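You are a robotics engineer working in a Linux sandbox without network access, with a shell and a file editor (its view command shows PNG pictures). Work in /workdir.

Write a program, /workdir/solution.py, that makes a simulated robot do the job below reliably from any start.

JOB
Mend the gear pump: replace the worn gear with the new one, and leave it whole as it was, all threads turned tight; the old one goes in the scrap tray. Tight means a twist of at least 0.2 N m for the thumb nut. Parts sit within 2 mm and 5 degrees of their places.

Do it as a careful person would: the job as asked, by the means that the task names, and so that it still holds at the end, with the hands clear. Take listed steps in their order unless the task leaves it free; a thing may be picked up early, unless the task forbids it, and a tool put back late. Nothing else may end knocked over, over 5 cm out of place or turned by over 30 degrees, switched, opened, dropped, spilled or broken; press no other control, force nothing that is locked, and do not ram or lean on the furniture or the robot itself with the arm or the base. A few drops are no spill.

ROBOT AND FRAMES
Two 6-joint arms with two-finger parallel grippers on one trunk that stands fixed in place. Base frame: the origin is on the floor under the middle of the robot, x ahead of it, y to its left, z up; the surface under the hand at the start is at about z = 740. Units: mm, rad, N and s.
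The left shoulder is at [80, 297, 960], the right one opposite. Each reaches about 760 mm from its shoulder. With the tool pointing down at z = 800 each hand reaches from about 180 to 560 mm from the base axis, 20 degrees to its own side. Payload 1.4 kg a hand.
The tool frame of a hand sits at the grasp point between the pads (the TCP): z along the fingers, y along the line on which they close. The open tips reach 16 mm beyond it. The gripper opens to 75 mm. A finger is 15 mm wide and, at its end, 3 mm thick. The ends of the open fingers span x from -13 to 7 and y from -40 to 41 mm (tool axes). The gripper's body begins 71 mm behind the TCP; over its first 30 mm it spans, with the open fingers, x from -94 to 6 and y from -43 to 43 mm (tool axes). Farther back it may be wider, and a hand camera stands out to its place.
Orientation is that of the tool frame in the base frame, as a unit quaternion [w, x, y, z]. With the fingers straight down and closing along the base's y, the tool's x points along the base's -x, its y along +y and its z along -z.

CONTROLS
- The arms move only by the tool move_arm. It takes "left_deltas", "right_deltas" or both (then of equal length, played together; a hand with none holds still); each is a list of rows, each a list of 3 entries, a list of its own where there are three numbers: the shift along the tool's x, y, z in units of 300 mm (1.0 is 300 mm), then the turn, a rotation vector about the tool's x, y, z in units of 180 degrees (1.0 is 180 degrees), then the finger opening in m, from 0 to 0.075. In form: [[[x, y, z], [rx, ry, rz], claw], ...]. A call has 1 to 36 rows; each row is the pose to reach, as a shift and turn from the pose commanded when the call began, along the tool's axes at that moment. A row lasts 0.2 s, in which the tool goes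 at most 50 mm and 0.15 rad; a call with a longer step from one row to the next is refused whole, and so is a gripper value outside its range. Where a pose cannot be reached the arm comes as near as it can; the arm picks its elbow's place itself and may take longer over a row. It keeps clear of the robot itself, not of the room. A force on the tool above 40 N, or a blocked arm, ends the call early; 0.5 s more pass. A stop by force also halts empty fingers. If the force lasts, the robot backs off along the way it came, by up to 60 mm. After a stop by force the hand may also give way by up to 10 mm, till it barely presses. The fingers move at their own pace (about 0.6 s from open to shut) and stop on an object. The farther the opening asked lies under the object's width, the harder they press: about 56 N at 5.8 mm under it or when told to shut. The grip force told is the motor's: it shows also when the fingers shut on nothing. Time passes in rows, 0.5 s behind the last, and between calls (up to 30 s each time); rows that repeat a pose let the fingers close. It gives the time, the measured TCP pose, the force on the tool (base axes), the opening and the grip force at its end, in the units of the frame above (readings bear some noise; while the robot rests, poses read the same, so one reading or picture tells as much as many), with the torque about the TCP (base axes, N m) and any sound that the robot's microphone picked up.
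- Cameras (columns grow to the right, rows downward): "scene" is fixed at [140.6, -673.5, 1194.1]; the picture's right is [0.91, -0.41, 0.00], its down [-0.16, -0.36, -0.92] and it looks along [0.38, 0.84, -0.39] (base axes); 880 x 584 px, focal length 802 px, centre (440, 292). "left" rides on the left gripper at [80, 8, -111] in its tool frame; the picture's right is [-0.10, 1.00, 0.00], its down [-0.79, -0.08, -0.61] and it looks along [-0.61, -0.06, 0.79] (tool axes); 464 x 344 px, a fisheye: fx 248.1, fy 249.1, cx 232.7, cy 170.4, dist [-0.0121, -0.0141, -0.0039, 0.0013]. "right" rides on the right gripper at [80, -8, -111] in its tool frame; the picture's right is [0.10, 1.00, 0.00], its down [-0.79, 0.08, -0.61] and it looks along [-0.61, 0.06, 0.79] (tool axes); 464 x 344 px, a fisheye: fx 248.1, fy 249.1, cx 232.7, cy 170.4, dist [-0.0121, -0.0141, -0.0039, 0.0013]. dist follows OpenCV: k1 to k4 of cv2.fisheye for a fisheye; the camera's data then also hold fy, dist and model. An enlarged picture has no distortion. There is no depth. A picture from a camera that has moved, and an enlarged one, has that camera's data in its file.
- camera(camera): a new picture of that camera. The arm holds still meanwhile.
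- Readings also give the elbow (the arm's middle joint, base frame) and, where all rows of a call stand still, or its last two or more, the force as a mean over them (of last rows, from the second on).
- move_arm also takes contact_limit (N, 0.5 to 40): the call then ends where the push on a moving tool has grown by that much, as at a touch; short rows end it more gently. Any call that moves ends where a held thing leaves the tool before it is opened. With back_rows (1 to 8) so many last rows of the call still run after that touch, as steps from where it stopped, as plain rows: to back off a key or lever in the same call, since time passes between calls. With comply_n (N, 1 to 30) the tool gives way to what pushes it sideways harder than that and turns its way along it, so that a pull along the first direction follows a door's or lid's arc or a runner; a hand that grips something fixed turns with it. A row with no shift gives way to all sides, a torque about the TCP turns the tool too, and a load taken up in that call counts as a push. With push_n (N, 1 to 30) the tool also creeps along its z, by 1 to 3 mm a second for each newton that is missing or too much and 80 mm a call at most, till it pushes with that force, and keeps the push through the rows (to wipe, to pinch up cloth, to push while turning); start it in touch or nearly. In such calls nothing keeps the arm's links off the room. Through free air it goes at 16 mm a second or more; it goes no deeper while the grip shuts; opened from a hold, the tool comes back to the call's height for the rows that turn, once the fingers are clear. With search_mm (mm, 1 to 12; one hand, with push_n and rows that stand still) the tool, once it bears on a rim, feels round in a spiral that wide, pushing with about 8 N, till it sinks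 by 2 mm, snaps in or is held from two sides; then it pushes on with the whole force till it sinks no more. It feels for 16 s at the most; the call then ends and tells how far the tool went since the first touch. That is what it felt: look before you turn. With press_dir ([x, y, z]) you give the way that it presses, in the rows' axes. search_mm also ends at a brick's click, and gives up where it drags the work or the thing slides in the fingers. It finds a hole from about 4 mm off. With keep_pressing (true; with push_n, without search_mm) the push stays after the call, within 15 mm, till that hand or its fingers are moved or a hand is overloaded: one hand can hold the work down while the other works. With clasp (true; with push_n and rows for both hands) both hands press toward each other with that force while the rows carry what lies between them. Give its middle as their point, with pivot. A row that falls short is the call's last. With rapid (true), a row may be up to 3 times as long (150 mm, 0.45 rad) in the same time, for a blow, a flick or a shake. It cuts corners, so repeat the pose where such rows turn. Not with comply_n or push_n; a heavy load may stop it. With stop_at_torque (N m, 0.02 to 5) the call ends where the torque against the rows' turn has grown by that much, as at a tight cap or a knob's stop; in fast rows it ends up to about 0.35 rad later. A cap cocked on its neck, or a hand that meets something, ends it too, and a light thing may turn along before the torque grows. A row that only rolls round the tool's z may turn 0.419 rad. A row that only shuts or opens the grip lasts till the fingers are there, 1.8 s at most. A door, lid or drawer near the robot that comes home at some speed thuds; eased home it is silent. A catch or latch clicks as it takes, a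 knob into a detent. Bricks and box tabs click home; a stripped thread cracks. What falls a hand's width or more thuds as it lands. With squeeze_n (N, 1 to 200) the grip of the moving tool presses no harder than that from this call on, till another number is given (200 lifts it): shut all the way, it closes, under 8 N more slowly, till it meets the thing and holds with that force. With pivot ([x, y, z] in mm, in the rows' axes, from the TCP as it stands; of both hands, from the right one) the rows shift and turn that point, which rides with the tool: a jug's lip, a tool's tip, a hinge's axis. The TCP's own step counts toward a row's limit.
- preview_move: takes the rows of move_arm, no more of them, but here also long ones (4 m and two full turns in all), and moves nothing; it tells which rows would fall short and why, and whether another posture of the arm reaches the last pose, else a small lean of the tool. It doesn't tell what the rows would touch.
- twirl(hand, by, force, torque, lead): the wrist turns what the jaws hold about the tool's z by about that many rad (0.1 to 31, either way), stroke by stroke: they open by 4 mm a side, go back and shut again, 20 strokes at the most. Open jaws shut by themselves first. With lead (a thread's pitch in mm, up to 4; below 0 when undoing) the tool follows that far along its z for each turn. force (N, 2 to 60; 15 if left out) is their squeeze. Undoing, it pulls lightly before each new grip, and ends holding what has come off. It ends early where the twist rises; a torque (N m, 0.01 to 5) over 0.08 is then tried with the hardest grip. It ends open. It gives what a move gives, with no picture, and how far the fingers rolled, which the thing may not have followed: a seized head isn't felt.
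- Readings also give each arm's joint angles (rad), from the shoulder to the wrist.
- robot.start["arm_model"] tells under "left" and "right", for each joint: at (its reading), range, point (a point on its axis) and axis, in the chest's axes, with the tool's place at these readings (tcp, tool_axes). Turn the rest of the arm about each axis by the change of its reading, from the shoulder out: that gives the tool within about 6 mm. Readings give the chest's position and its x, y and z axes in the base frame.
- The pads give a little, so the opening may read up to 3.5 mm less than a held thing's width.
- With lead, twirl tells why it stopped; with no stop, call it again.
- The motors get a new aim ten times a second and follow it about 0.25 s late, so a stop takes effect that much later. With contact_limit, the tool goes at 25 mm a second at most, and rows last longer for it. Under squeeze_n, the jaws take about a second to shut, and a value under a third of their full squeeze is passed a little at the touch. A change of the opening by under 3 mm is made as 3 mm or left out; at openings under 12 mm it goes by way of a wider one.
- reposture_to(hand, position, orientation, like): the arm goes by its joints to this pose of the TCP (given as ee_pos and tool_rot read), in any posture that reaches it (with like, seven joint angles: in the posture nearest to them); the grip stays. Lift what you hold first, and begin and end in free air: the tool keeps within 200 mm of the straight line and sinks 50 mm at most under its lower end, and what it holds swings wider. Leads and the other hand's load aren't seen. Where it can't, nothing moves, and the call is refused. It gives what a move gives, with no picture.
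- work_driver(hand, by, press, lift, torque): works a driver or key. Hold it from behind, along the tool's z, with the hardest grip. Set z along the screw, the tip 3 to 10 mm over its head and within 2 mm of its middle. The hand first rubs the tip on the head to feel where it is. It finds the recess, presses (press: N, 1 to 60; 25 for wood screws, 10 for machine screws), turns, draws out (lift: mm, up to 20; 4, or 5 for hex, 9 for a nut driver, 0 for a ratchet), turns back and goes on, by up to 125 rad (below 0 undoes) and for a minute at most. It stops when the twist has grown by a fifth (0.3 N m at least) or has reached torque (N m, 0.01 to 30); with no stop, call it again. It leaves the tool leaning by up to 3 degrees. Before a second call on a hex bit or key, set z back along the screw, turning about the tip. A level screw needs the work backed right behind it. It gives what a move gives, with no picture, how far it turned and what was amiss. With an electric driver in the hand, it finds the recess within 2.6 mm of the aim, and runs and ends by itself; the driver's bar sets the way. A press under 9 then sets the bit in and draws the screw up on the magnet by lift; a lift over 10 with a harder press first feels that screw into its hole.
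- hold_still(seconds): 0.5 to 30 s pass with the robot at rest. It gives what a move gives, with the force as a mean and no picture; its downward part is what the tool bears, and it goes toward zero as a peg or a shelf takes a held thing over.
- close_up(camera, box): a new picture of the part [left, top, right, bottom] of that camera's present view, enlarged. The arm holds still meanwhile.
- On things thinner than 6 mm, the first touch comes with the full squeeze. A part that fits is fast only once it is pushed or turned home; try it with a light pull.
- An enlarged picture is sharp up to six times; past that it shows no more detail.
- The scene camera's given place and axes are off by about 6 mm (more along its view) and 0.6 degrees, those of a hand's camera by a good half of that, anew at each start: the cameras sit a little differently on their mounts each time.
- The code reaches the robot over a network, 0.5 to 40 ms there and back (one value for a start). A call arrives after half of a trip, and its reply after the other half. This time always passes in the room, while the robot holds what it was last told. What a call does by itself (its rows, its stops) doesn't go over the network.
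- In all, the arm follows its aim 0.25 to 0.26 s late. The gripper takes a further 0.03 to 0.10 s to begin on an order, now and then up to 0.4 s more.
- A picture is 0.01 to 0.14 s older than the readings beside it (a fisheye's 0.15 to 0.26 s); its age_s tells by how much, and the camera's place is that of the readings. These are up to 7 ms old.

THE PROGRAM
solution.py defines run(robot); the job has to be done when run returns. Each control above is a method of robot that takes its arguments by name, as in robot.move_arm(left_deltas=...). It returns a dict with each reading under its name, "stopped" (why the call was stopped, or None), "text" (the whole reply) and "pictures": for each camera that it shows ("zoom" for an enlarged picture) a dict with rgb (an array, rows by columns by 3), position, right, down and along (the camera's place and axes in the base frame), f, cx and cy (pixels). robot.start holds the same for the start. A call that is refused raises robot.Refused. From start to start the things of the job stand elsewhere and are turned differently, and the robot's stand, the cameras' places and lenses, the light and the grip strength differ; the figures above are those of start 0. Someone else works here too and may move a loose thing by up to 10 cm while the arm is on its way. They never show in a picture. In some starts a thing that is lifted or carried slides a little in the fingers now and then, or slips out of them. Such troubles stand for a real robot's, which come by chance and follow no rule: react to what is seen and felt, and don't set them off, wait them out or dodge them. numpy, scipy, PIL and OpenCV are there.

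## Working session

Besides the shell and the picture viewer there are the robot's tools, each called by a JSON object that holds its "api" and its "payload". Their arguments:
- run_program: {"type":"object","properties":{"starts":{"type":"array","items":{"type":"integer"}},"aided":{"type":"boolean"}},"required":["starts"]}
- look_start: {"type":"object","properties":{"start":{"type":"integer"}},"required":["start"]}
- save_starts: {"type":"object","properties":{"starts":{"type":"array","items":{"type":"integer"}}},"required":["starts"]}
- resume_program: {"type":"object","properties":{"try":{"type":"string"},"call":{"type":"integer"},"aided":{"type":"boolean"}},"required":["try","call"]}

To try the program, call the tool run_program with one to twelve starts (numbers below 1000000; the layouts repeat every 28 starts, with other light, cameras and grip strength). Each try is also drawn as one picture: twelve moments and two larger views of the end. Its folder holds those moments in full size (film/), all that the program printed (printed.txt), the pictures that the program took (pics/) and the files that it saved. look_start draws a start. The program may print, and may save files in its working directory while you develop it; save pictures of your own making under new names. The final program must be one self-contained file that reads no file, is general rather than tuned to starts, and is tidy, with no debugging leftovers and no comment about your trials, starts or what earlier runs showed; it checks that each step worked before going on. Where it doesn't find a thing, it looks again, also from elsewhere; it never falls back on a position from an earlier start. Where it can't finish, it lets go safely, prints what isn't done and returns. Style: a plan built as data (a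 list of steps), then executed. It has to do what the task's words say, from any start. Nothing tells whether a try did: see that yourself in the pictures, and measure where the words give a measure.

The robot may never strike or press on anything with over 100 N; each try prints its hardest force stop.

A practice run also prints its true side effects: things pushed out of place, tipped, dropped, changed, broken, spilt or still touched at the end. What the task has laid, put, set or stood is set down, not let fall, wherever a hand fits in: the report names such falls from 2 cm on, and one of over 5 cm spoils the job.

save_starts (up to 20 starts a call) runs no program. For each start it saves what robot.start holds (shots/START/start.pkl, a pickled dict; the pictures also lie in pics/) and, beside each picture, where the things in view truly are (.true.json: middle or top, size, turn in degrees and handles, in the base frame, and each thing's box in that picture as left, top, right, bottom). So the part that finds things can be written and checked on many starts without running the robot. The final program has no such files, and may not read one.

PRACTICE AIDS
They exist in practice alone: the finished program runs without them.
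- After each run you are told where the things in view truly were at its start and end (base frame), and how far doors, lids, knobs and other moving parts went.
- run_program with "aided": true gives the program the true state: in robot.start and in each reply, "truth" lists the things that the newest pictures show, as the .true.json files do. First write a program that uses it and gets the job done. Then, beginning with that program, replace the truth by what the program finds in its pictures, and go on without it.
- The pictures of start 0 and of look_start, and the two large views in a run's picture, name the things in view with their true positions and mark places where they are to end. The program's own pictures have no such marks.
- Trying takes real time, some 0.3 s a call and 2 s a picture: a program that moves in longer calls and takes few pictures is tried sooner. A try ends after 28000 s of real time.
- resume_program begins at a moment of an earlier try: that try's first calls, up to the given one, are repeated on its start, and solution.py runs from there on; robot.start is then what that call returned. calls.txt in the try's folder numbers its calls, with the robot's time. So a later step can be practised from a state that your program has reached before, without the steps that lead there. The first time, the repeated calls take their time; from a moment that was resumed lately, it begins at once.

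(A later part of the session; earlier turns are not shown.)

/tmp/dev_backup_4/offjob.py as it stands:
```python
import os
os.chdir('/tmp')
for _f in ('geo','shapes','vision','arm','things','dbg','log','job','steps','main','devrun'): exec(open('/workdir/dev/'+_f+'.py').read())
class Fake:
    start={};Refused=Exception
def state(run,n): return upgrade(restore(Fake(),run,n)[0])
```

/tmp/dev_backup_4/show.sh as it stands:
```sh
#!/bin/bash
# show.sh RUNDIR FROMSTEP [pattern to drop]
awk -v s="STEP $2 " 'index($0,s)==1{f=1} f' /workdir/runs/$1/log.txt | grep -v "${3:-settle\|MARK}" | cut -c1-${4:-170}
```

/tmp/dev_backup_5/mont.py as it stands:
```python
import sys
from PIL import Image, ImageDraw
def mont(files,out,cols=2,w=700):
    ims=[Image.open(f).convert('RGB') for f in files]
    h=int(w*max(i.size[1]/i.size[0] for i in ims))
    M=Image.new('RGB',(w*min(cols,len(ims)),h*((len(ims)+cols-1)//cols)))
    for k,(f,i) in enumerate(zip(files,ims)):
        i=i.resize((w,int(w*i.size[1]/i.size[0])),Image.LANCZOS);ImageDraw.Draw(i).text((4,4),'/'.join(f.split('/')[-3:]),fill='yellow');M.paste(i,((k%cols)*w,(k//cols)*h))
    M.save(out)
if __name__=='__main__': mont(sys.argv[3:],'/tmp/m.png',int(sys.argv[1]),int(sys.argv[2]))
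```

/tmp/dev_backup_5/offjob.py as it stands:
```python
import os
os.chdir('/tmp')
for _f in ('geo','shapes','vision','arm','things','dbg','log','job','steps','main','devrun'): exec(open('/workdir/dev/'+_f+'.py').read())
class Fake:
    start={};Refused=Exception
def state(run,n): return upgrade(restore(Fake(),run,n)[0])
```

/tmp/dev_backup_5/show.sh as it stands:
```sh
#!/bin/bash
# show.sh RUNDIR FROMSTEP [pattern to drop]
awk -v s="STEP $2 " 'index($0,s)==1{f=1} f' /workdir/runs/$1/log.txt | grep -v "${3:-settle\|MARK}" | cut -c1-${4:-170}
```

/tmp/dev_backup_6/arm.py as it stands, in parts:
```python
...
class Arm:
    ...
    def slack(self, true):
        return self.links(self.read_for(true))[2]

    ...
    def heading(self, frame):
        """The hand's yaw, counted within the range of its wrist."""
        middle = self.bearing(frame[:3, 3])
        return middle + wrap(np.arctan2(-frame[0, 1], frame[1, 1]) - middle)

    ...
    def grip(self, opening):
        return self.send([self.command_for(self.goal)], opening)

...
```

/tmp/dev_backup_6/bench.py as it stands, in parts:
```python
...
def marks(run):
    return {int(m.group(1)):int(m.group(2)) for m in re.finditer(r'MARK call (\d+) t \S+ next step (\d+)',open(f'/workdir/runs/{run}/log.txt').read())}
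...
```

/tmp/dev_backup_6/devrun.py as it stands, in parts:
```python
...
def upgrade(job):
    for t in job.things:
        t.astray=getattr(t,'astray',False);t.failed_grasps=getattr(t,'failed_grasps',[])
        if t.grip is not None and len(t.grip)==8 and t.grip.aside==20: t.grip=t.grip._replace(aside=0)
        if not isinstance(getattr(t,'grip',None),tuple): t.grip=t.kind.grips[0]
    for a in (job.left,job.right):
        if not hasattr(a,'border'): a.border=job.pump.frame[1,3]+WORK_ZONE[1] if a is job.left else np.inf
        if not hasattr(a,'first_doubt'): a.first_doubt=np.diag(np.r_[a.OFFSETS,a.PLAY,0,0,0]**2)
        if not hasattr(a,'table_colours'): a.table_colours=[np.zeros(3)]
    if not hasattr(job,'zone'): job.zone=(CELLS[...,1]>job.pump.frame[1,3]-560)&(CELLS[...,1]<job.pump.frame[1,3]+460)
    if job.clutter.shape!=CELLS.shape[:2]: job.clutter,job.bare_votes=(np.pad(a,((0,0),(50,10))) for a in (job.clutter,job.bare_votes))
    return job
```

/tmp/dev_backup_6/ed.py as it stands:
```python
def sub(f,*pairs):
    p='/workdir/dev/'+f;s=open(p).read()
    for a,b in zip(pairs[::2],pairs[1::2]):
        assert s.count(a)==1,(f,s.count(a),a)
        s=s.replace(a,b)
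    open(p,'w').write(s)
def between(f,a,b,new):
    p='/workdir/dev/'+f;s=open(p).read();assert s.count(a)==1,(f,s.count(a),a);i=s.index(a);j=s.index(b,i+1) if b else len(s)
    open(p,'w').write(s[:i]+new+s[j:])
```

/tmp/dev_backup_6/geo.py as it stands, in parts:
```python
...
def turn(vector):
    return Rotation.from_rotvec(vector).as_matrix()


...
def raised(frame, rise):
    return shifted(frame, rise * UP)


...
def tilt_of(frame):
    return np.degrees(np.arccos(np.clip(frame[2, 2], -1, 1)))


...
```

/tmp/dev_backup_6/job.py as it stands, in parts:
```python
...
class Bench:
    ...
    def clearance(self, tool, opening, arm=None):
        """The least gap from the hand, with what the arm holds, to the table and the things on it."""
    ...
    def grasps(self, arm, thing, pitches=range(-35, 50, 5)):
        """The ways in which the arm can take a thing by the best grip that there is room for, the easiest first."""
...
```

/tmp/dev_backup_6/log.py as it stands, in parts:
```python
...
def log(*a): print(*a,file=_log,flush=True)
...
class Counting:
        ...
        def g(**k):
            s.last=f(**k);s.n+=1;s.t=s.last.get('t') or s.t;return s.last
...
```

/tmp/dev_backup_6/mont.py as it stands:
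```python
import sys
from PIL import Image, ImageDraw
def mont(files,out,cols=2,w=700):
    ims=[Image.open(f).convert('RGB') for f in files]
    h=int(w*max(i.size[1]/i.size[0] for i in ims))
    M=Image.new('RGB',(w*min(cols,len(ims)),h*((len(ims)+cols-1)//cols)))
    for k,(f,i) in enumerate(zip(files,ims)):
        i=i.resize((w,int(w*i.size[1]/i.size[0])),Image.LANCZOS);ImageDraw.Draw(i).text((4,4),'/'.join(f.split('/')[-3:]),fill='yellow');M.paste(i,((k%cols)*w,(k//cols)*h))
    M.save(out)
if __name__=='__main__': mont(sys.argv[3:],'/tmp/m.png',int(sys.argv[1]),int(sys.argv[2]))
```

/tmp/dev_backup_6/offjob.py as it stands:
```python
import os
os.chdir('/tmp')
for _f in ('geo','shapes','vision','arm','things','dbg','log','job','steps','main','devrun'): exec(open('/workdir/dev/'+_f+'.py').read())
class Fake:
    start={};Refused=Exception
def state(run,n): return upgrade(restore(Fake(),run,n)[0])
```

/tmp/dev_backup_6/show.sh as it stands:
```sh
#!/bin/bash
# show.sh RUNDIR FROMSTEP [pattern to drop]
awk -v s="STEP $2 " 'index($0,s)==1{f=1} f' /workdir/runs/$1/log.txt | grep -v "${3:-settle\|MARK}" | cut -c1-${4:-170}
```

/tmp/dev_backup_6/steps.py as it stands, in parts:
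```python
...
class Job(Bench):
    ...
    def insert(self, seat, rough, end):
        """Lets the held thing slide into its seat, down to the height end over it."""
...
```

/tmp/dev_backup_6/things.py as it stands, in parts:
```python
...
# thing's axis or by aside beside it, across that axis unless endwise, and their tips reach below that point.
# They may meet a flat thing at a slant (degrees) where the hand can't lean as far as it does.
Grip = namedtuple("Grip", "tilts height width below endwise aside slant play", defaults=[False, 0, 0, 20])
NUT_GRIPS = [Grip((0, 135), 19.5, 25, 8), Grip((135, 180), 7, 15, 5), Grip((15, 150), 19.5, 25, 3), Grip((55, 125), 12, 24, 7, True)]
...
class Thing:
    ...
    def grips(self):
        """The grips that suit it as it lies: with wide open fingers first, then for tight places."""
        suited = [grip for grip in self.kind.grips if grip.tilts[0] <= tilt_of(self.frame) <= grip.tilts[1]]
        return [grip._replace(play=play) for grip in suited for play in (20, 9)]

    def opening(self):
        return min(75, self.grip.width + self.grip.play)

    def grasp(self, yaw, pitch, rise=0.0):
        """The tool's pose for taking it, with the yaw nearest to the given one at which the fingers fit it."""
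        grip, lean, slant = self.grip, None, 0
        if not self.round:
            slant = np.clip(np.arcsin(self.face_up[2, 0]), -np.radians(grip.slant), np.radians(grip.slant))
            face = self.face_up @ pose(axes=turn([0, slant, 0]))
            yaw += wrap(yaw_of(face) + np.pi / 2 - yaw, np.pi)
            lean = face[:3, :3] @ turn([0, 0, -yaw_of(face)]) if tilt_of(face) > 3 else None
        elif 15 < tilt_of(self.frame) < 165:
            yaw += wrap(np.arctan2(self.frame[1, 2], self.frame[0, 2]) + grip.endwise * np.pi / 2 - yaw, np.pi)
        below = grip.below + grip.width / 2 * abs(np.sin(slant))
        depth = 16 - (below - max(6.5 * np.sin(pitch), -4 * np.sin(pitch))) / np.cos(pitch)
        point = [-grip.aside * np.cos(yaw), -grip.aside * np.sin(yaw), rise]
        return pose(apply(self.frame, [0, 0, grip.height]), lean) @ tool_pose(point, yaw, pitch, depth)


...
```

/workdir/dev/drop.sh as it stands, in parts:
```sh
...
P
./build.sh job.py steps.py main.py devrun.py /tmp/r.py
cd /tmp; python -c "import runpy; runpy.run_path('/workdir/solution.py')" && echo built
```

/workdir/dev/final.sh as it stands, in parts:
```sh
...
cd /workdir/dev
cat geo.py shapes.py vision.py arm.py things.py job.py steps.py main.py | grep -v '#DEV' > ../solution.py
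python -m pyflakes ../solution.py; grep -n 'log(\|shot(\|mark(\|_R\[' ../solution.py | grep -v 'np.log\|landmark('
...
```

{"api": "run_program", "payload": {"starts": [152,153,154,155,156,157,158,159,160,161]}}

```text
start 152: the program ran to its end; ended at 2931 s after 1581 calls; force stops 0; side effects: none; picture: runs/049_start152/film.png
truly, at the start (base frame, mm): new gear middle [405.0, -205.0, 768.0], turned -75.0 degrees; beige wear plate middle [488.0, 180.0, 786.0], turned -90.0 degrees; pump cover middle [488.0, 180.0, 801.0], turned -90.0 degrees; thumb nut middle [461.0, 226.0, 810.0], turned -90.0 degrees; thumb nut middle [515.0, 226.0, 810.0], turned -90.0 degrees; thumb nut middle [461.0, 134.0, 810.0], turned -90.0 degrees; thumb nut middle [515.0, 134.0, 810.0], turned -90.0 degrees; scrap top [588.0, -200.0, 744.0], turned -90.0 degrees; gear holder middle [468.0, -40.0, 749.0], turned -90.0 degrees; leaflet middle [678.0, 134.0, 873.0], turned -89.0 degrees; scrap tray middle [588.0, -200.0, 754.0], turned -90.0 degrees
truly, at the end (base frame, mm): new gear middle [488.0, 162.0, 778.0], turned -46.0 degrees; beige wear plate middle [488.0, 180.0, 786.0], turned -90.0 degrees; pump cover middle [489.0, 216.0, 811.0], turned -80.0 degrees; thumb nut middle [364.0, 249.0, 752.0], turned -161.0 degrees; thumb nut middle [368.0, 383.0, 752.0], turned -129.0 degrees; thumb nut middle [386.0, 315.0, 752.0], turned -132.0 degrees; thumb nut middle [414.0, 431.0, 752.0], turned -117.0 degrees; worn gear middle [587.0, -200.0, 772.0], turned -141.0 degrees; scrap top [588.0, -200.0, 744.0], turned -90.0 degrees; leaflet middle [682.0, 134.0, 873.0], turned -90.0 degrees; green lead middle [408.0, -538.0, 743.0]; gear holder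 middle [468.0, -40.0, 749.0], turned -90.0 degrees; green plug middle [527.0, -512.0, 747.0], turned -90.0 degrees; green plug middle [527.0, -564.0, 747.0], turned -90.0 degrees; yellow plug middle [524.0, -616.0, 747.0], turned -90.0 degrees; scrap tray middle [588.0, -200.0, 754.0], turned -90.0 degrees
While trying to put the worn gear in the scrap tray: the worn gear slipped out of the fingers.
While trying to put the wear plate back: the wear plate slipped out of the fingers.
While trying to put the cover back: the cover slipped out of the fingers.
While trying to put the cover back: the cover lay where it could not be gripped.
While trying to put the cover back: the cover lay where it could not be gripped.
While trying to put the cover back: the cover lay where it could not be gripped.
While trying to put the cover back: the cover lay where it could not be gripped.
While trying to put the cover back: the cover lay where it could not be gripped.
While trying to put the cover back: the cover lay where it could not be gripped.
While trying to put the cover back: the cover was not found.
FAILED at 15

start 153: the program ran to its end; ended at 2315 s after 1278 calls; force stops 0; side effects: none; picture: runs/049_start153/film.png
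truly, at the start (base frame, mm): new gear middle [423.0, 179.0, 759.0], turned 15.0 degrees; beige wear plate middle [538.0, 230.0, 786.0], turned -90.0 degrees; pump cover middle [538.0, 230.0, 801.0], turned -90.0 degrees; thumb nut middle [511.0, 276.0, 810.0], turned -90.0 degrees; thumb nut middle [565.0, 276.0, 810.0], turned -90.0 degrees; thumb nut middle [511.0, 184.0, 810.0], turned -90.0 degrees; thumb nut middle [565.0, 184.0, 810.0], turned -90.0 degrees; scrap top [638.0, -150.0, 744.0], turned -90.0 degrees; gear holder middle [406.0, 27.0, 749.0], turned -98.0 degrees
truly, at the end (base frame, mm): beige wear plate middle [538.0, 229.0, 786.0], turned -90.0 degrees; pump cover middle [539.0, 230.0, 801.0], turned -90.0 degrees; thumb nut middle [511.0, 276.0, 810.0], turned -110.0 degrees; thumb nut middle [565.0, 276.0, 810.0], turned -33.0 degrees; thumb nut middle [511.0, 184.0, 810.0], turned -99.0 degrees; thumb nut middle [565.0, 184.0, 810.0], turned -57.0 degrees; worn gear middle [636.0, -151.0, 772.0], turned -96.0 degrees; scrap top [638.0, -150.0, 744.0], turned -90.0 degrees; green lead middle [459.0, -488.0, 743.0]; green plug middle [577.0, -462.0, 747.0], turned -90.0 degrees; green plug middle [577.0, -514.0, 747.0], turned -90.0 degrees; yellow plug middle [574.0, -566.0, 747.0], turned -90.0 degrees; gear holder middle [406.0, 27.0, 749.0], turned -98.0 degrees
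While trying to take off thumb nut 3: the thumb nut slipped out of the fingers.
While trying to take off thumb nut 4: something lies where the thumb nut was to go.
While trying to take out the worn gear: the worn gear slipped out of the fingers.
While trying to screw on thumb nut 1: the thumb nut was not seen where it had been.

start 154: the program ran to its end; ended at 2265 s after 1236 calls; force stops 0; side effects: none; picture: runs/049_start154/film.png
truly, at the start (base frame, mm): new gear middle [283.0, 145.0, 768.0], turned -27.0 degrees; beige wear plate middle [388.0, 280.0, 786.0], turned -90.0 degrees; pump cover middle [388.0, 280.0, 801.0], turned -90.0 degrees; thumb nut middle [361.0, 326.0, 810.0], turned -90.0 degrees; thumb nut middle [415.0, 326.0, 810.0], turned -90.0 degrees; thumb nut middle [361.0, 234.0, 810.0], turned -90.0 degrees; thumb nut middle [415.0, 234.0, 810.0], turned -90.0 degrees; scrap top [488.0, -100.0, 744.0], turned -90.0 degrees; gear holder middle [368.0, 60.0, 749.0], turned -90.0 degrees; scrap tray middle [488.0, -100.0, 754.0], turned -90.0 degrees; leaflet middle [597.0, 271.0, 873.0], turned -74.0 degrees
truly, at the end (base frame, mm): beige wear plate middle [388.0, 280.0, 786.0], turned -90.0 degrees; pump cover middle [388.0, 280.0, 801.0], turned -89.0 degrees; thumb nut middle [361.0, 326.0, 810.0], turned -26.0 degrees; thumb nut middle [415.0, 326.0, 810.0], turned -97.0 degrees; thumb nut middle [361.0, 234.0, 810.0], turned 103.0 degrees; thumb nut middle [415.0, 234.0, 810.0], turned -162.0 degrees; worn gear middle [487.0, -102.0, 772.0], turned -151.0 degrees; scrap top [488.0, -100.0, 744.0], turned -90.0 degrees; green lead middle [309.0, -438.0, 743.0]; green plug middle [427.0,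 -412.0, 747.0], turned -90.0 degrees; green plug middle [427.0, -464.0, 747.0], turned -90.0 degrees; yellow plug middle [424.0, -516.0, 747.0], turned -90.0 degrees; leaflet middle [602.0, 272.0, 873.0], turned -76.0 degrees; gear holder middle [368.0, 60.0, 749.0], turned -90.0 degrees; scrap tray middle [488.0, -100.0, 754.0], turned -90.0 degrees
While trying to take off thumb nut 4: the thumb nut slipped out of the fingers.
While trying to put the cover back: the cover slipped out of the fingers.
While trying to screw on thumb nut 2: the thumb nut slipped out of the fingers.
While trying to screw on thumb nut 2: the thumb nut slipped out of the fingers.

start 155: the program ran to its end; ended at 3360 s after 2112 calls; force stops 0; side effects: none; picture: runs/049_start155/film.png
truly, at the start (base frame, mm): new gear middle [298.0, 132.0, 768.0], turned 128.0 degrees; beige wear plate middle [438.0, 280.0, 786.0], turned -90.0 degrees; pump cover middle [438.0, 280.0, 801.0], turned -90.0 degrees; thumb nut middle [411.0, 326.0, 810.0], turned -90.0 degrees; thumb nut middle [465.0, 326.0, 810.0], turned -90.0 degrees; thumb nut middle [411.0, 234.0, 810.0], turned -90.0 degrees; thumb nut middle [465.0, 234.0, 810.0], turned -90.0 degrees; scrap top [538.0, -100.0, 744.0], turned -90.0 degrees; gear holder middle [418.0, 60.0, 749.0], turned -90.0 degrees; scrap tray middle [538.0, -100.0, 754.0], turned -90.0 degrees; leaflet middle [636.0, 200.0, 873.0], turned -84.0 degrees
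truly, at the end (base frame, mm): steel gear middle [438.0, 298.0, 778.0], turned -87.0 degrees; new gear middle [438.0, 262.0, 778.0], turned -169.0 degrees; beige wear plate middle [438.0, 280.0, 786.0], turned -90.0 degrees; pump cover middle [438.0, 280.0, 801.0], turned -90.0 degrees; thumb nut middle [411.0, 326.0, 810.0], turned -41.0 degrees; thumb nut middle [465.0, 326.0, 810.0], turned -12.0 degrees; thumb nut middle [411.0, 234.0, 810.0], turned 90.0 degrees; thumb nut middle [465.0, 234.0, 810.0], turned -54.0 degrees; worn gear middle [537.0, -101.0, 772.0], turned 179.0 degrees; scrap top [538.0, -100.0, 744.0], turned -90.0 degrees; green lead middle [359.0, -438.0, 743.0]; green plug middle [477.0, -412.0, 747.0], turned -90.0 degrees; green plug middle [477.0, -464.0, 747.0], turned -90.0 degrees; yellow plug middle [474.0, -516.0, 747.0], turned -90.0 degrees; gear holder middle [418.0, 60.0, 749.0], turned -90.0 degrees; leaflet middle [639.0, 199.0, 873.0], turned -84.0 degrees
While trying to take off thumb nut 3: the thumb nut slipped out of the fingers.
While trying to take off thumb nut 3: the thumb nut was not found.
While trying to take off thumb nut 3: the thumb nut was not found.
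While trying to take off thumb nut 3: the thumb nut was not found.
While trying to take out the worn gear: the worn gear slipped out of the fingers.
While trying to fit the new gear: the new gear was not seen where it had been.
While trying to put the cover back: the cover slipped out of the fingers.
While trying to screw on thumb nut 1: the thumb nut slipped out of the fingers.

start 156: the program ran to its end; ended at 3636 s after 2079 calls; force stops 0; side effects: gp worn gear on the floor; gp worn gear was dropped, not set down; picture: runs/049_start156/film.png
truly, at the start (base frame, mm): new gear middle [549.0, 27.0, 768.0], turned -121.0 degrees; beige wear plate middle [438.0, 180.0, 786.0], turned -90.0 degrees; pump cover middle [438.0, 180.0, 801.0], turned -90.0 degrees; thumb nut middle [411.0, 226.0, 810.0], turned -90.0 degrees; thumb nut middle [465.0, 226.0, 810.0], turned -90.0 degrees; thumb nut middle [411.0, 134.0, 810.0], turned -90.0 degrees; thumb nut middle [465.0, 134.0, 810.0], turned -90.0 degrees; scrap top [538.0, -200.0, 744.0], turned -90.0 degrees; gear holder middle [418.0, -40.0, 749.0], turned -90.0 degrees; scrap tray middle [538.0, -200.0, 754.0], turned -90.0 degrees; leaflet middle [709.0, 99.0, 873.0], turned -88.0 degrees
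truly, at the end (base frame, mm): steel gear middle [438.0, 198.0, 778.0], turned -91.0 degrees; new gear middle [438.0, 162.0, 778.0], turned -103.0 degrees; beige wear plate middle [438.0, 180.0, 786.0], turned -90.0 degrees; pump cover middle [438.0, 180.0, 801.0], turned -91.0 degrees; thumb nut middle [411.0, 226.0, 810.0], turned -86.0 degrees; thumb nut middle [465.0, 226.0, 810.0], turned -81.0 degrees; thumb nut middle [411.0, 134.0, 810.0], turned -83.0 degrees; thumb nut middle [465.0, 134.0, 810.0], turned -91.0 degrees; scrap top [538.0, -200.0, 744.0], turned -90.0 degrees; green lead middle [358.0, -538.0, 743.0]; green plug middle [477.0, -512.0, 747.0], turned -90.0 degrees; green plug middle [477.0, -564.0, 747.0], turned -90.0 degrees; yellow plug middle [474.0, -616.0, 747.0], turned -90.0 degrees; scrap tray middle [538.0, -200.0, 754.0], turned -90.0 degrees; gear holder middle [418.0, -40.0, 749.0], turned -90.0 degrees
While trying to take out the worn gear: the worn gear slipped out of the fingers.
While trying to take out the worn gear: the worn gear was not found.
While trying to take out the worn gear: the worn gear was not found.
While trying to take out the worn gear: the worn gear was not found.
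While trying to take out the worn gear: the worn gear was not found.
While trying to put the cover back: the cover slipped out of the fingers.

start 157: the program ran to its end; ended at 2647 s after 1494 calls; force stops 0; side effects: none; picture: runs/049_start157/film.png
truly, at the start (base frame, mm): new gear middle [571.0, 81.0, 768.0], turned 83.0 degrees; beige wear plate middle [488.0, 230.0, 786.0], turned -90.0 degrees; pump cover middle [488.0, 230.0, 801.0], turned -90.0 degrees; thumb nut middle [461.0, 276.0, 810.0], turned -90.0 degrees; thumb nut middle [515.0, 276.0, 810.0], turned -90.0 degrees; thumb nut middle [461.0, 184.0, 810.0], turned -90.0 degrees; thumb nut middle [515.0, 184.0, 810.0], turned -90.0 degrees; scrap top [588.0, -150.0, 744.0], turned -90.0 degrees; gear holder middle [468.0, 10.0, 749.0], turned -90.0 degrees; scrap tray middle [588.0, -150.0, 754.0], turned -90.0 degrees
truly, at the end (base frame, mm): steel gear middle [488.0, 248.0, 778.0], turned -92.0 degrees; new gear middle [488.0, 212.0, 778.0], turned 107.0 degrees; beige wear plate middle [488.0, 230.0, 786.0], turned -90.0 degrees; pump cover middle [488.0, 230.0, 801.0], turned -90.0 degrees; thumb nut middle [461.0, 276.0, 810.0], turned -17.0 degrees; thumb nut middle [515.0, 276.0, 810.0], turned -38.0 degrees; thumb nut middle [461.0, 184.0, 810.0], turned -157.0 degrees; thumb nut middle [515.0, 184.0, 810.0], turned -105.0 degrees; worn gear middle [589.0, -153.0, 772.0], turned -149.0 degrees; scrap top [588.0, -150.0, 744.0], turned -90.0 degrees; green lead middle [409.0, -488.0, 743.0]; green plug middle [527.0, -462.0, 747.0], turned -90.0 degrees; green plug middle [527.0, -514.0, 747.0], turned -90.0 degrees; yellow plug middle [524.0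, -566.0, 747.0], turned -90.0 degrees
While trying to take off thumb nut 1: the thumb nut slipped out of the fingers.
While trying to take off thumb nut 2: the thumb nut slipped out of the fingers.
While trying to take off thumb nut 3: the thumb nut slipped out of the fingers.
While trying to take off the wear plate: the wear plate slipped out of the fingers.
While trying to put the worn gear in the scrap tray: the worn gear was not seen where it had been.
While trying to put the cover back: the cover slipped out of the fingers.
While trying to put the cover back: the cover slipped out of the fingers.

start 158: the program ran to its end; ended at 1210 s after 642 calls; force stops 0; side effects: none; picture: runs/049_start158/film.png
truly, at the start (base frame, mm): new gear middle [612.0, -96.0, 759.0], turned -142.0 degrees; beige wear plate middle [538.0, 130.0, 786.0], turned -90.0 degrees; pump cover middle [538.0, 130.0, 801.0], turned -90.0 degrees; thumb nut middle [511.0, 176.0, 810.0], turned -90.0 degrees; thumb nut middle [565.0, 176.0, 810.0], turned -90.0 degrees; thumb nut middle [511.0, 84.0, 810.0], turned -90.0 degrees; thumb nut middle [565.0, 84.0, 810.0], turned -90.0 degrees; scrap top [638.0, -250.0, 744.0], turned -90.0 degrees; gear holder middle [528.0, -96.0, 749.0], turned -79.0 degrees; scrap tray middle [638.0, -250.0, 754.0], turned -90.0 degrees
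truly, at the end (base frame, mm): steel gear middle [538.0, 148.0, 778.0], turned -90.0 degrees; new gear middle [471.0, 354.0, 768.0], turned -6.0 degrees; beige wear plate middle [413.0, -14.0, 744.0], turned 135.0 degrees; pump cover middle [583.0, 318.0, 751.0], turned 0.0 degrees; thumb nut middle [416.0, 177.0, 752.0], turned -176.0 degrees; thumb nut middle [464.0, 436.0, 752.0], turned -59.0 degrees; thumb nut middle [472.0, 273.0, 752.0], turned 11.0 degrees; thumb nut middle [418.0, 242.0, 752.0], turned -91.0 degrees; worn gear middle [630.0, -48.0, 761.0], turned -139.0 degrees; scrap top [638.0, -250.0, 744.0], turned -90.0 degrees; scrap tray middle [638.0, -250.0, 754.0], turned -90.0 degrees; gear holder middle [528.0, -96.0, 749.0], turned -79.0 degrees; green plug middle [577.0, -562.0, 747.0], turned -90.0 degrees; green lead middle [458.0, -588.0, 743.0]; green plug middle [577.0, -614.0, 747.0], turned -90.0 degrees; yellow plug middle [574.0, -666.0, 747.0], turned -90.0 degrees
While trying to take off the wear plate: the wear plate slipped out of the fingers.
While trying to take out the worn gear: the worn gear slipped out of the fingers.
While trying to put the worn gear in the scrap tray: neither arm can bring the worn gear to its place.
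While trying to put the worn gear in the scrap tray: neither arm can bring the worn gear to its place.
While trying to put the worn gear in the scrap tray: neither arm can bring the worn gear to its place.
While trying to put the worn gear in the scrap tray: neither arm can bring the worn gear to its place.
While trying to put the worn gear in the scrap tray: neither arm can bring the worn gear to its place.
While trying to put the worn gear in the scrap tray: neither arm can bring the worn gear to its place.
While trying to put the worn gear in the scrap tray: neither arm can bring the worn gear to its place.
While trying to put the worn gear in the scrap tray: neither arm can bring the worn gear to its place.
FAILED at 12

start 159: the program ran to its end; ended at 2432 s after 1321 calls; force stops 0; side effects: none; picture: runs/049_start159/film.png
truly, at the start (base frame, mm): new gear middle [501.0, 140.0, 768.0], turned -162.0 degrees; beige wear plate middle [438.0, 280.0, 786.0], turned -90.0 degrees; pump cover middle [438.0, 280.0, 801.0], turned -90.0 degrees; thumb nut middle [411.0, 326.0, 810.0], turned -90.0 degrees; thumb nut middle [465.0, 326.0, 810.0], turned -90.0 degrees; thumb nut middle [411.0, 234.0, 810.0], turned -90.0 degrees; thumb nut middle [465.0, 234.0, 810.0], turned -90.0 degrees; scrap top [538.0, -100.0, 744.0], turned -90.0 degrees; gear holder middle [418.0, 60.0, 749.0], turned -90.0 degrees; scrap tray middle [538.0, -100.0, 754.0], turned -90.0 degrees; leaflet middle [678.0, 212.0, 873.0], turned -91.0 degrees
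truly, at the end (base frame, mm): steel gear middle [438.0, 298.0, 778.0], turned -90.0 degrees; new gear middle [438.0, 262.0, 778.0], turned -165.0 degrees; beige wear plate middle [438.0, 280.0, 786.0], turned -91.0 degrees; pump cover middle [438.0, 280.0, 801.0], turned -90.0 degrees; thumb nut middle [411.0, 326.0, 810.0], turned 29.0 degrees; thumb nut middle [465.0, 326.0, 810.0], turned -102.0 degrees; thumb nut middle [411.0, 234.0, 810.0], turned -29.0 degrees; thumb nut middle [465.0, 234.0, 810.0], turned -118.0 degrees; worn gear middle [537.0, -100.0, 772.0], turned -165.0 degrees; scrap top [538.0, -100.0, 744.0], turned -90.0 degrees; green lead middle [359.0, -438.0, 743.0]; green plug middle [477.0, -412.0, 747.0], turned -90.0 degrees; green plug middle [477.0, -464.0, 747.0], turned -90.0 degrees; yellow plug middle [474.0, -516.0, 747.0], turned -90.0 degrees; gear holder middle [427.0, 57.0, 749.0], turned -96.0 degrees; scrap tray middle [538.0, -100.0, 754.0], turned -90.0 degrees
While trying to take off the cover: the cover slipped out of the fingers.
While trying to put the cover back: the cover slipped out of the fingers.
While trying to put the cover back: the cover lay where it could not be gripped.
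While trying to screw on thumb nut 1: the thumb nut slipped out of the fingers.
While trying to screw on thumb nut 4: the thumb nut slipped out of the fingers.

start 160: the program ran to its end; ended at 861 s after 396 calls; force stops 0; side effects: none; picture: runs/049_start160/film.png
truly, at the start (base frame, mm): new gear middle [386.0, 133.0, 768.0], turned -87.0 degrees; beige wear plate middle [488.0, 230.0, 786.0], turned -90.0 degrees; pump cover middle [488.0, 230.0, 801.0], turned -90.0 degrees; thumb nut middle [461.0, 276.0, 810.0], turned -90.0 degrees; thumb nut middle [515.0, 276.0, 810.0], turned -90.0 degrees; thumb nut middle [461.0, 184.0, 810.0], turned -90.0 degrees; thumb nut middle [515.0, 184.0, 810.0], turned -90.0 degrees; scrap top [588.0, -150.0, 744.0], turned -90.0 degrees; gear holder middle [468.0, 10.0, 749.0], turned -90.0 degrees; scrap tray middle [588.0, -150.0, 754.0], turned -90.0 degrees
truly, at the end (base frame, mm): steel gear middle [488.0, 248.0, 778.0], turned -90.0 degrees; new gear middle [386.0, 133.0, 768.0], turned -87.0 degrees; beige wear plate middle [544.0, 406.0, 744.0], turned 15.0 degrees; pump cover middle [358.0, 10.0, 751.0], turned -45.0 degrees; thumb nut middle [374.0, 420.0, 752.0], turned -145.0 degrees; thumb nut middle [418.0, 499.0, 752.0], turned -128.0 degrees; thumb nut middle [424.0, 380.0, 752.0], turned -130.0 degrees; thumb nut middle [448.0, 435.0, 752.0], turned -127.0 degrees; worn gear middle [590.0, 5.0, 765.0], turned 157.0 degrees; scrap top [588.0, -150.0, 744.0], turned -90.0 degrees; scrap tray middle [588.0, -150.0, 754.0], turned -90.0 degrees; gear holder middle [468.0, 10.0, 749.0], turned -90.0 degrees; green plug middle [527.0, -462.0, 747.0], turned -90.0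 degrees; green lead middle [409.0, -488.0, 743.0]; green plug middle [527.0, -514.0, 747.0], turned -90.0 degrees; yellow plug middle [524.0, -566.0, 747.0], turned -90.0 degrees
While trying to take out the worn gear: the worn gear slipped out of the fingers.
While trying to put the worn gear in the scrap tray: neither arm can bring the worn gear to its place.
While trying to put the worn gear in the scrap tray: neither arm can bring the worn gear to its place.
While trying to put the worn gear in the scrap tray: neither arm can bring the worn gear to its place.
While trying to put the worn gear in the scrap tray: neither arm can bring the worn gear to its place.
While trying to put the worn gear in the scrap tray: neither arm can bring the worn gear to its place.
While trying to put the worn gear in the scrap tray: neither arm can bring the worn gear to its place.
While trying to put the worn gear in the scrap tray: neither arm can bring the worn gear to its place.
While trying to put the worn gear in the scrap tray: neither arm can bring the worn gear to its place.
FAILED at 12

start 161: the program ran to its end; ended at 2709 s after 1576 calls; force stops 0; side effects: none; picture: runs/049_start161/film.png
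truly, at the start (base frame, mm): new gear middle [521.0, -256.0, 768.0], turned 71.0 degrees; beige wear plate middle [488.0, 130.0, 786.0], turned -90.0 degrees; pump cover middle [488.0, 130.0, 801.0], turned -90.0 degrees; thumb nut middle [461.0, 176.0, 810.0], turned -90.0 degrees; thumb nut middle [515.0, 176.0, 810.0], turned -90.0 degrees; thumb nut middle [461.0, 84.0, 810.0], turned -90.0 degrees; thumb nut middle [515.0, 84.0, 810.0], turned -90.0 degrees; scrap top [581.0, -98.0, 744.0], turned 109.0 degrees; gear holder middle [468.0, -90.0, 749.0], turned -90.0 degrees; scrap tray middle [581.0, -98.0, 754.0], turned 109.0 degrees
truly, at the end (base frame, mm): beige wear plate middle [488.0, 130.0, 786.0], turned -90.0 degrees; pump cover middle [488.0, 130.0, 801.0], turned -90.0 degrees; thumb nut middle [461.0, 176.0, 810.0], turned -88.0 degrees; thumb nut middle [515.0, 176.0, 810.0], turned -74.0 degrees; thumb nut middle [461.0, 84.0, 810.0], turned -98.0 degrees; thumb nut middle [515.0, 84.0, 810.0], turned 15.0 degrees; worn gear middle [580.0, -99.0, 772.0], turned -112.0 degrees; scrap top [581.0, -98.0, 744.0], turned 109.0 degrees; green lead middle [408.0, -588.0, 743.0]; green plug middle [527.0, -562.0, 747.0], turned -90.0 degrees; green plug middle [527.0, -614.0, 747.0], turned -90.0 degrees; gear holder middle [468.0, -90.0, 749.0], turned -90.0 degrees; yellow plug middle [524.0, -666.0, 747.0], turned -90.0 degrees
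While trying to take off thumb nut 2: the thumb nut slipped out of the fingers.
While trying to take off the cover: the cover slipped out of the fingers.
While trying to take off the wear plate: the wear plate slipped out of the fingers.
While trying to put the worn gear in the scrap tray: the worn gear slipped out of the fingers.
While trying to fit the new gear: the new gear slipped out of the fingers.
While trying to screw on thumb nut 3: the thumb nut slipped out of the fingers.
```

```bash
cd /workdir; for s in 158 160; do dev/show.sh 049_start$s 11 "sight\|colour\|settle" 170 | head -16; done; cat > /tmp/t.py <<'EOF'
exec(open('/workdir/dev/offjob.py').read())
import re
for s in (158,160):
    run=f'049_start{s}';l=open(f'/workdir/runs/{run}/log.txt').read();marks={int(s):int(n) for n,s in re.findall(r'MARK call (\d+) t \S+ next step (\d+)',l)}
    job=state(run,marks[12]);p=job.worn_gear;print(s,p.middle,p.frame[:3,2],tilt_of(p.frame))
    for arm in (job.left,job.right):
      for p.grip in p.grips():
        res=set()
        for pitch in np.radians(range(-35,75,5)):
            for yaw in (0,np.pi):
                t=p.grasp(yaw,pitch);sl=min(arm.slack(t),arm.slack(raised(t,35)))
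                res.add((round(sl),round(job.clearance(t,p.opening())),round(np.degrees(arm.heading(t))),round(np.degrees(pitch))))
        print(' ',arm.side,tuple(p.grip)[1:4],p.grip.play,sorted(res,key=lambda r:-min(r[0],r[1]+5))[:3],'reach',max(res))
EOF
python /tmp/t.py
```

```text
STEP 11 take out the worn gear call 524 t 1055.4
  relay worn gear by left to [ 416. -160.  740.] 0 cost 1.73 [-15.01  30.  ] (46, 12, 11, False, 0, 0, 20) goal pitch 30.0
  closed on worn gear w 11.1 F [-0.2  0.4  0.8] [ 0.    0.   -0.04]
  lifted [ 0.6  0.1  9.9  0.   0.1 -0. ] [ 1.4 -0.3 -3.4]
   SLIP worn gear at [520.67  72.13 830.95] since 9.1 from [533.71 110.97 751.  ] call 542
TROUBLE the worn gear slipped out of the fingers
  fallen worn gear 0.15 1013 at [535.28 113.9  786.75] tilt 6
  look worn gear False 0.43 312/312 at [ 304.33 -170.4   763.09] tilt 89 yaw 0
  look scrap tray True 0.65 331/331 at [ 621.18 -239.35  732.32] tilt 4 yaw 92
  fallen worn gear 0.00 0 at [ 0.  0. 24.] tilt 0
  look worn gear False 0.46 284/283 at [627.36 -48.41 745.13] tilt 42 yaw 2
  fallen worn gear 0.18 1116 at [622.12 -44.51 764.82] tilt 90
  look worn gear False 0.37 313/313 at [627.87 -35.76 748.02] tilt 38 yaw 3
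  look worn gear False 0.49 113/308 at [ 697.54 -260.91  781.63] tilt 142 yaw -170
  look worn gear True 0.57 261/281 at [618.07 -27.69 760.93] tilt 89 yaw -44
MARK call 629 t 1189.0 next step 12
STEP 11 take out the worn gear call 342 t 797.3
  relay worn gear by left to [ 368. -128.  740.] 0 cost 1.08 [-15.01  20.  ] (46, 12, 11, False, 0, 0, 20) goal pitch 20.0
  closed on worn gear w 11.2 F [0.2 0.7 1.1] [0.01 0.06 0.  ]
  lifted [ 0.   0.1 10.  -0.1  0.4  0.2] [ 0.8  0.4 -2.5]
   SLIP worn gear at [487.9  175.04 831.56] since 9.0 from [496.08 213.37 751.  ] call 359
TROUBLE the worn gear slipped out of the fingers
  fallen worn gear 0.14 1045 at [495.47 213.21 786.82] tilt 5
  look worn gear True 0.65 272/293 at [603.86 -12.39 746.12] tilt 37 yaw 92
MARK call 383 t 840.9 next step 12
STEP 12 put the worn gear in the scrap tray call 383 t 840.9
  look scrap tray True 0.67 331/331 at [ 570.57 -168.48  732.44] tilt 6 yaw 85
  direct worn gear cost inf [0. 0.]
TROUBLE neither arm can bring the worn gear to its place
  direct worn gear cost inf [0. 0.]
TROUBLE neither arm can bring the worn gear to its place
  direct worn gear cost inf [0. 0.]
158 [634.25 -45.41 761.24] [ 0.67 -0.74  0.01] 89.25408396973259
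  left (21, 41, 10) 20 [(9, -9, -48, 45), (27, -12, -48, 50), (-11, -9, -48, 40)] reach (75, -54, -48, 70)
  left (21, 41, 10) 9 [(9, -9, -48, 45), (27, -12, -48, 50), (-11, -9, -48, 40)] reach (75, -54, -48, 70)
  left (44, 12, 4) 20 [(11, -10, -48, 50), (29, -12, -48, 55), (-9, -10, -48, 45)] reach (70, -48, -48, 70)
  left (44, 12, 4) 9 [(11, -10, -48, 50), (29, -12, -48, 55), (-9, -10, -48, 45)] reach (70, -48, -48, 70)
  left (21, 41, 3) 20 [(15, -10, -48, 45), (34, -10, -48, 50), (-6, -8, -48, 40)] reach (94, -47, -48, 70)
  left (21, 41, 3) 9 [(15, -10, -48, 45), (34, -10, -48, 50), (-6, -8, -48, 40)] reach (94, -47, -48, 70)
  right (21, 41, 10) 20 [(-47, -54, -48, 70), (-50, -42, -48, 65), (-53, -30, -48, 60)] reach (-47, -54, -48, 70)
  right (21, 41, 10) 9 [(-47, -54, -48, 70), (-50, -42, -48, 65), (-53, -30, -48, 60)] reach (-47, -54, -48, 70)
  right (44, 12, 4) 20 [(-46, -48, -48, 70), (-49, -36, -48, 65), (-53, -24, -48, 60)] reach (-46, -48, -48, 70)
  right (44, 12, 4) 9 [(-46, -48, -48, 70), (-49, -36, -48, 65), (-53, -24, -48, 60)] reach (-46, -48, -48, 70)
  right (21, 41, 3) 20 [(-52, -47, -48, 70), (-53, -35, -48, 65), (-55, -23, -48, 60)] reach (-52, -47, -48, 70)
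  right (21, 41, 3) 9 [(-52, -47, -48, 70), (-53, -35, -48, 65), (-55, -23, -48, 60)] reach (-52, -47, -48, 70)
160 [600.76   1.71 765.29] [-0.13  0.59  0.8 ] 36.966908347063374
  left (46, 12, 11) 20 [(11, -6, -78, 45), (-3, 5, -78, 40), (23, -9, -78, 50)] reach (67, -33, -78, 70)
  left (46, 12, 11) 9 [(11, -6, -78, 45), (-3, 3, -78, 40), (23, -9, -78, 50)] reach (67, -33, -78, 70)
  left (44, 12, 4) 20 [(12, -5, -78, 45), (-2, 8, -78, 40), (39, -8, -78, 55)] reach (74, -28, -78, 70)
  left (44, 12, 4) 9 [(12, -5, -78, 45), (-2, 3, -78, 40), (39, -8, -78, 55)] reach (74, -28, -78, 70)
  right (46, 12, 11) 20 [(-43, -33, 102, 70), (-46, -22, 102, 65), (-49, -10, 102, 60)] reach (-43, -33, 102, 70)
  right (46, 12, 11) 9 [(-43, -33, 102, 70), (-46, -22, 102, 65), (-49, -10, 102, 60)] reach (-43, -33, 102, 70)
  right (44, 12, 4) 20 [(-49, -16, 102, 65), (-49, -28, 102, 70), (-51, -7, 102, 60)] reach (-49, -16, 102, 65)
  right (44, 12, 4) 9 [(-49, -16, 102, 65), (-49, -28, 102, 70), (-51, -7, 102, 60)] reach (-49, -16, 102, 65)
```

```bash
cd /workdir/dev; cat > /tmp/e.py <<'EOF'
import sys; sys.path.insert(0,'/workdir/dev')
from ed import *
sub('things.py','''# They may meet a flat thing at a slant (degrees) where the hand can't lean as far as it does.
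Grip = namedtuple("Grip", "tilts height width below endwise aside slant play", defaults=[False, 0, 0, 20])''',
'''# Where the hand can't lean as it should, they may meet a flat thing at a slant, or roll about a round one (degrees).
Grip = namedtuple("Grip", "tilts height width below endwise aside slant play roll", defaults=[False, 0, 0, 20, 0])''',
'''        return [grip._replace(play=play) for grip in suited for play in (20, 9)]''',
'''        rolls = (0, -20, 20, -40, 40) if self.round and 15 < tilt_of(self.frame) < 165 else (0,)
        return [grip._replace(play=play, roll=roll) for roll in rolls for grip in suited for play in (20, 9)]''',
'''grip.endwise * np.pi / 2 - yaw, np.pi)
''','''grip.endwise * np.pi / 2 - yaw, np.pi)
            lean = turn(self.frame[:3, 2] * np.radians(grip.roll))
''')
sub('devrun.py','''        if t.grip is not None and len(t.grip)==8 and t.grip.aside==20: t.grip=t.grip._replace(aside=0)
''','')
EOF
python /tmp/e.py; cat > /tmp/t.py <<'EOF'
exec(open('/workdir/dev/offjob.py').read())
import re
for s in (158,160):
    run=f'049_start{s}';l=open(f'/workdir/runs/{run}/log.txt').read();marks={int(s):int(n) for n,s in re.findall(r'MARK call (\d+) t \S+ next step (\d+)',l)}
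    job=state(run,marks[12]);p=job.worn_gear;print(s,p.middle,p.frame[:3,2],tilt_of(p.frame))
    for arm in (job.left,job.right):
        t=time.time();g=job.grasps(arm,p);print(arm.side,[(round(w.cost,1),np.degrees(w[1:3]).round(),tuple(w.grip)[1:]) for w in g[:3]],round(time.time()-t,1))
EOF
python /tmp/t.py; cd ..; dev/show.sh 049_start152 15 "sight\|colour\|settle" 170 | head -24;  ls runs/049_start152/o/*fallen0.jpg | tail -12 | head -3
```

```text
158 [634.25 -45.41 761.24] [ 0.67 -0.74  0.01] 89.25408396973259
left [(np.float64(2.4), array([-47.,  35.]), (21, 41, 3, False, 0, 0, 9, 40))] 1.3
right [(np.float64(4.1), array([-47.,  35.]), (21, 41, 10, False, 0, 0, 20, 20)), (np.float64(6.4), array([133., -20.]), (21, 41, 10, False, 0, 0, 20, 20)), (np.float64(7.1), array([-47.,  30.]), (21, 41, 10, False, 0, 0, 20, 20))] 0.5
160 [600.76   1.71 765.29] [-0.13  0.59  0.8 ] 36.966908347063374
left [(np.float64(2.9), array([-94.,  45.]), (46, 12, 11, False, 0, 0, 20, -20)), (np.float64(4.2), array([ 86., -35.]), (46, 12, 11, False, 0, 0, 20, -20)), (np.float64(4.3), array([ 86., -30.]), (46, 12, 11, False, 0, 0, 20, -20))] 0.2
right [(np.float64(2.1), array([86., 45.]), (46, 12, 11, False, 0, 0, 20, -20)), (np.float64(2.2), array([86., 40.]), (46, 12, 11, False, 0, 0, 20, -20)), (np.float64(4.8), array([86., 35.]), (46, 12, 11, False, 0, 0, 20, -20))] 0.2
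STEP 15 put the cover back call 702 t 1247.1
  direct cover cost 2.01 [29.91 15.  ]
  look cover True 0.62 382/384 at [478.42 530.19 739.76] tilt 3 yaw 121
  look cover True 0.63 382/382 at [478.5  530.09 739.79] tilt 2 yaw 121
  closed on cover w 25.8 F [-3.  -1.5  0.4] [ 0.13 -0.08  0.01]
  lifted [-4.9 -3.6  6.3 -0.4  1.1 -0.2] [-0.7 -0.2 -7.3]
   SLIP cover at [502.65 218.8  845.11] since 9.8 from [478.5  530.09 739.79] call 719
TROUBLE the cover slipped out of the fingers
  fallen cover 0.42 1054 at [570.77 170.73 774.68] tilt 59
  fallen cover 0.29 1011 at [560.51 213.94 779.71] tilt 125
  drag [570.77 170.73 788.68] [35.  0.  0.] 19.642313299384366 -59.99999999999997 [-0.64  0.   -0.77]
  dragged [ 19.    5.7 -38.6   1.6   3.8   0.3] [-3.  -0.8  0. ]
TROUBLE the cover lay where it could not be gripped
  look cover False 0.16 269/270 at [660.63 395.88 762.01] tilt 170 yaw -83
  look cover False 0.02 252/252 at [445.37 602.24 761.55] tilt 178 yaw -66
  look cover False 0.07 335/335 at [ 310.01 -161.92  740.7 ] tilt 2 yaw 0
  fallen cover 0.18 901 at [560.51 293.99 781.4 ] tilt 125
  look cover False 0.07 361/361 at [322.11 -44.5  740.34] tilt 3 yaw 0
  look cover False 0.08 269/269 at [439.21 637.32 762.09] tilt 178 yaw 174
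  look cover False 0.13 188/208 at [ 550.55 -162.12  761.38] tilt 171 yaw -129
  look scrap tray True 0.66 331/331 at [ 589.36 -183.83  744.45] tilt 4 yaw 90
   STOP right right hand out of reach, approached as far as the arm can: row 11 (row 11: the arm would meet the robot's body; short by 15.0 mm and 0.105 rad)
  fallen cover 0.28 920 at [420.66 -63.41 785.92] tilt 67
  look cover False 0.07 254/272 at [363.13 427.56 763.37] tilt 178 yaw -134
runs/049_start152/o/1242_fallen0.jpg
runs/049_start152/o/1270_fallen0.jpg
runs/049_start152/o/1287_fallen0.jpg
```

```bash
cd /workdir/dev; f=$(ls ../runs/049_start152/o/*fallen0.jpg | awk -F/ '$NF>"0719"' | head -1); python mont.py 2 560 ${f%0.jpg}[0-3].jpg; cat b2.py b2.sh
```

```text
exec(open('/workdir/dev/bench.py').read())
part=int(sys.argv[1]);names=sys.argv[2].split(',');ims=[]
for i,(run,n,m,name,f,l) in enumerate(cases(sys.argv[3].split(','),names)):
    if i%2!=part: continue
    job,arm,views,thing,old,bl=setup(run,n,m,name,f);t0=time.time()
    if name=='cover': job.cover=thing
    about=np.array([*views[3].at_height(np.array([232.,232.]),TABLE+30)[:2],TABLE]);Q=views[::-1];out=[]
    def cv(*a):
        v=Q.pop(0);arm.error[:]=0;arm.read=v.place@inverse(arm.mount);arm.width=75;return v
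    arm.close_view=cv;job.travel=job.sight=lambda *a:None;job.right=arm
    log=lambda *a:out.append(' '.join(map(str,a)));shot=lambda *a:None
    job.find_fallen(thing,about,False)
    print(i,run.replace('start',''),n,'FOUND' if not thing.lost else 'lost ',' '.join(out).strip(),f'{time.time()-t0:.0f}s |',l[len(name)+7:],flush=True)
    row=[]
    for v in views[:2]:
        if thing.lost: row.append(v.rgb);continue
        h=116 if thing.round else 232
        u=np.int32(v.project(thing.middle)*2).clip(h,928-h);im=overlay(v,thing.parts,thing.frame,bl,up=2)
        row.append(cv2.resize(im[u[1]-h:u[1]+h,u[0]-h:u[0]+h],(464,464)))
    ims.append(np.hstack(row));cv2.putText(ims[-1],f'{i}',(5,30),0,1,(255,255,0),2)
pickle.dump(ims,open(f'/tmp/ims{part}.pkl','wb'))
export OMP_NUM_THREADS=1 OPENBLAS_NUM_THREADS=1; python /workdir/dev/b2.py 0 "$1" "$2" > /tmp/o0 2>&1 & python /workdir/dev/b2.py 1 "$1" "$2" > /tmp/o1 2>&1; wait; cat /tmp/o0 /tmp/o1 | sort -n | sed 's/thumb nut/nut/;s/fallen //;s/taken False//;s/  */ /g'
```

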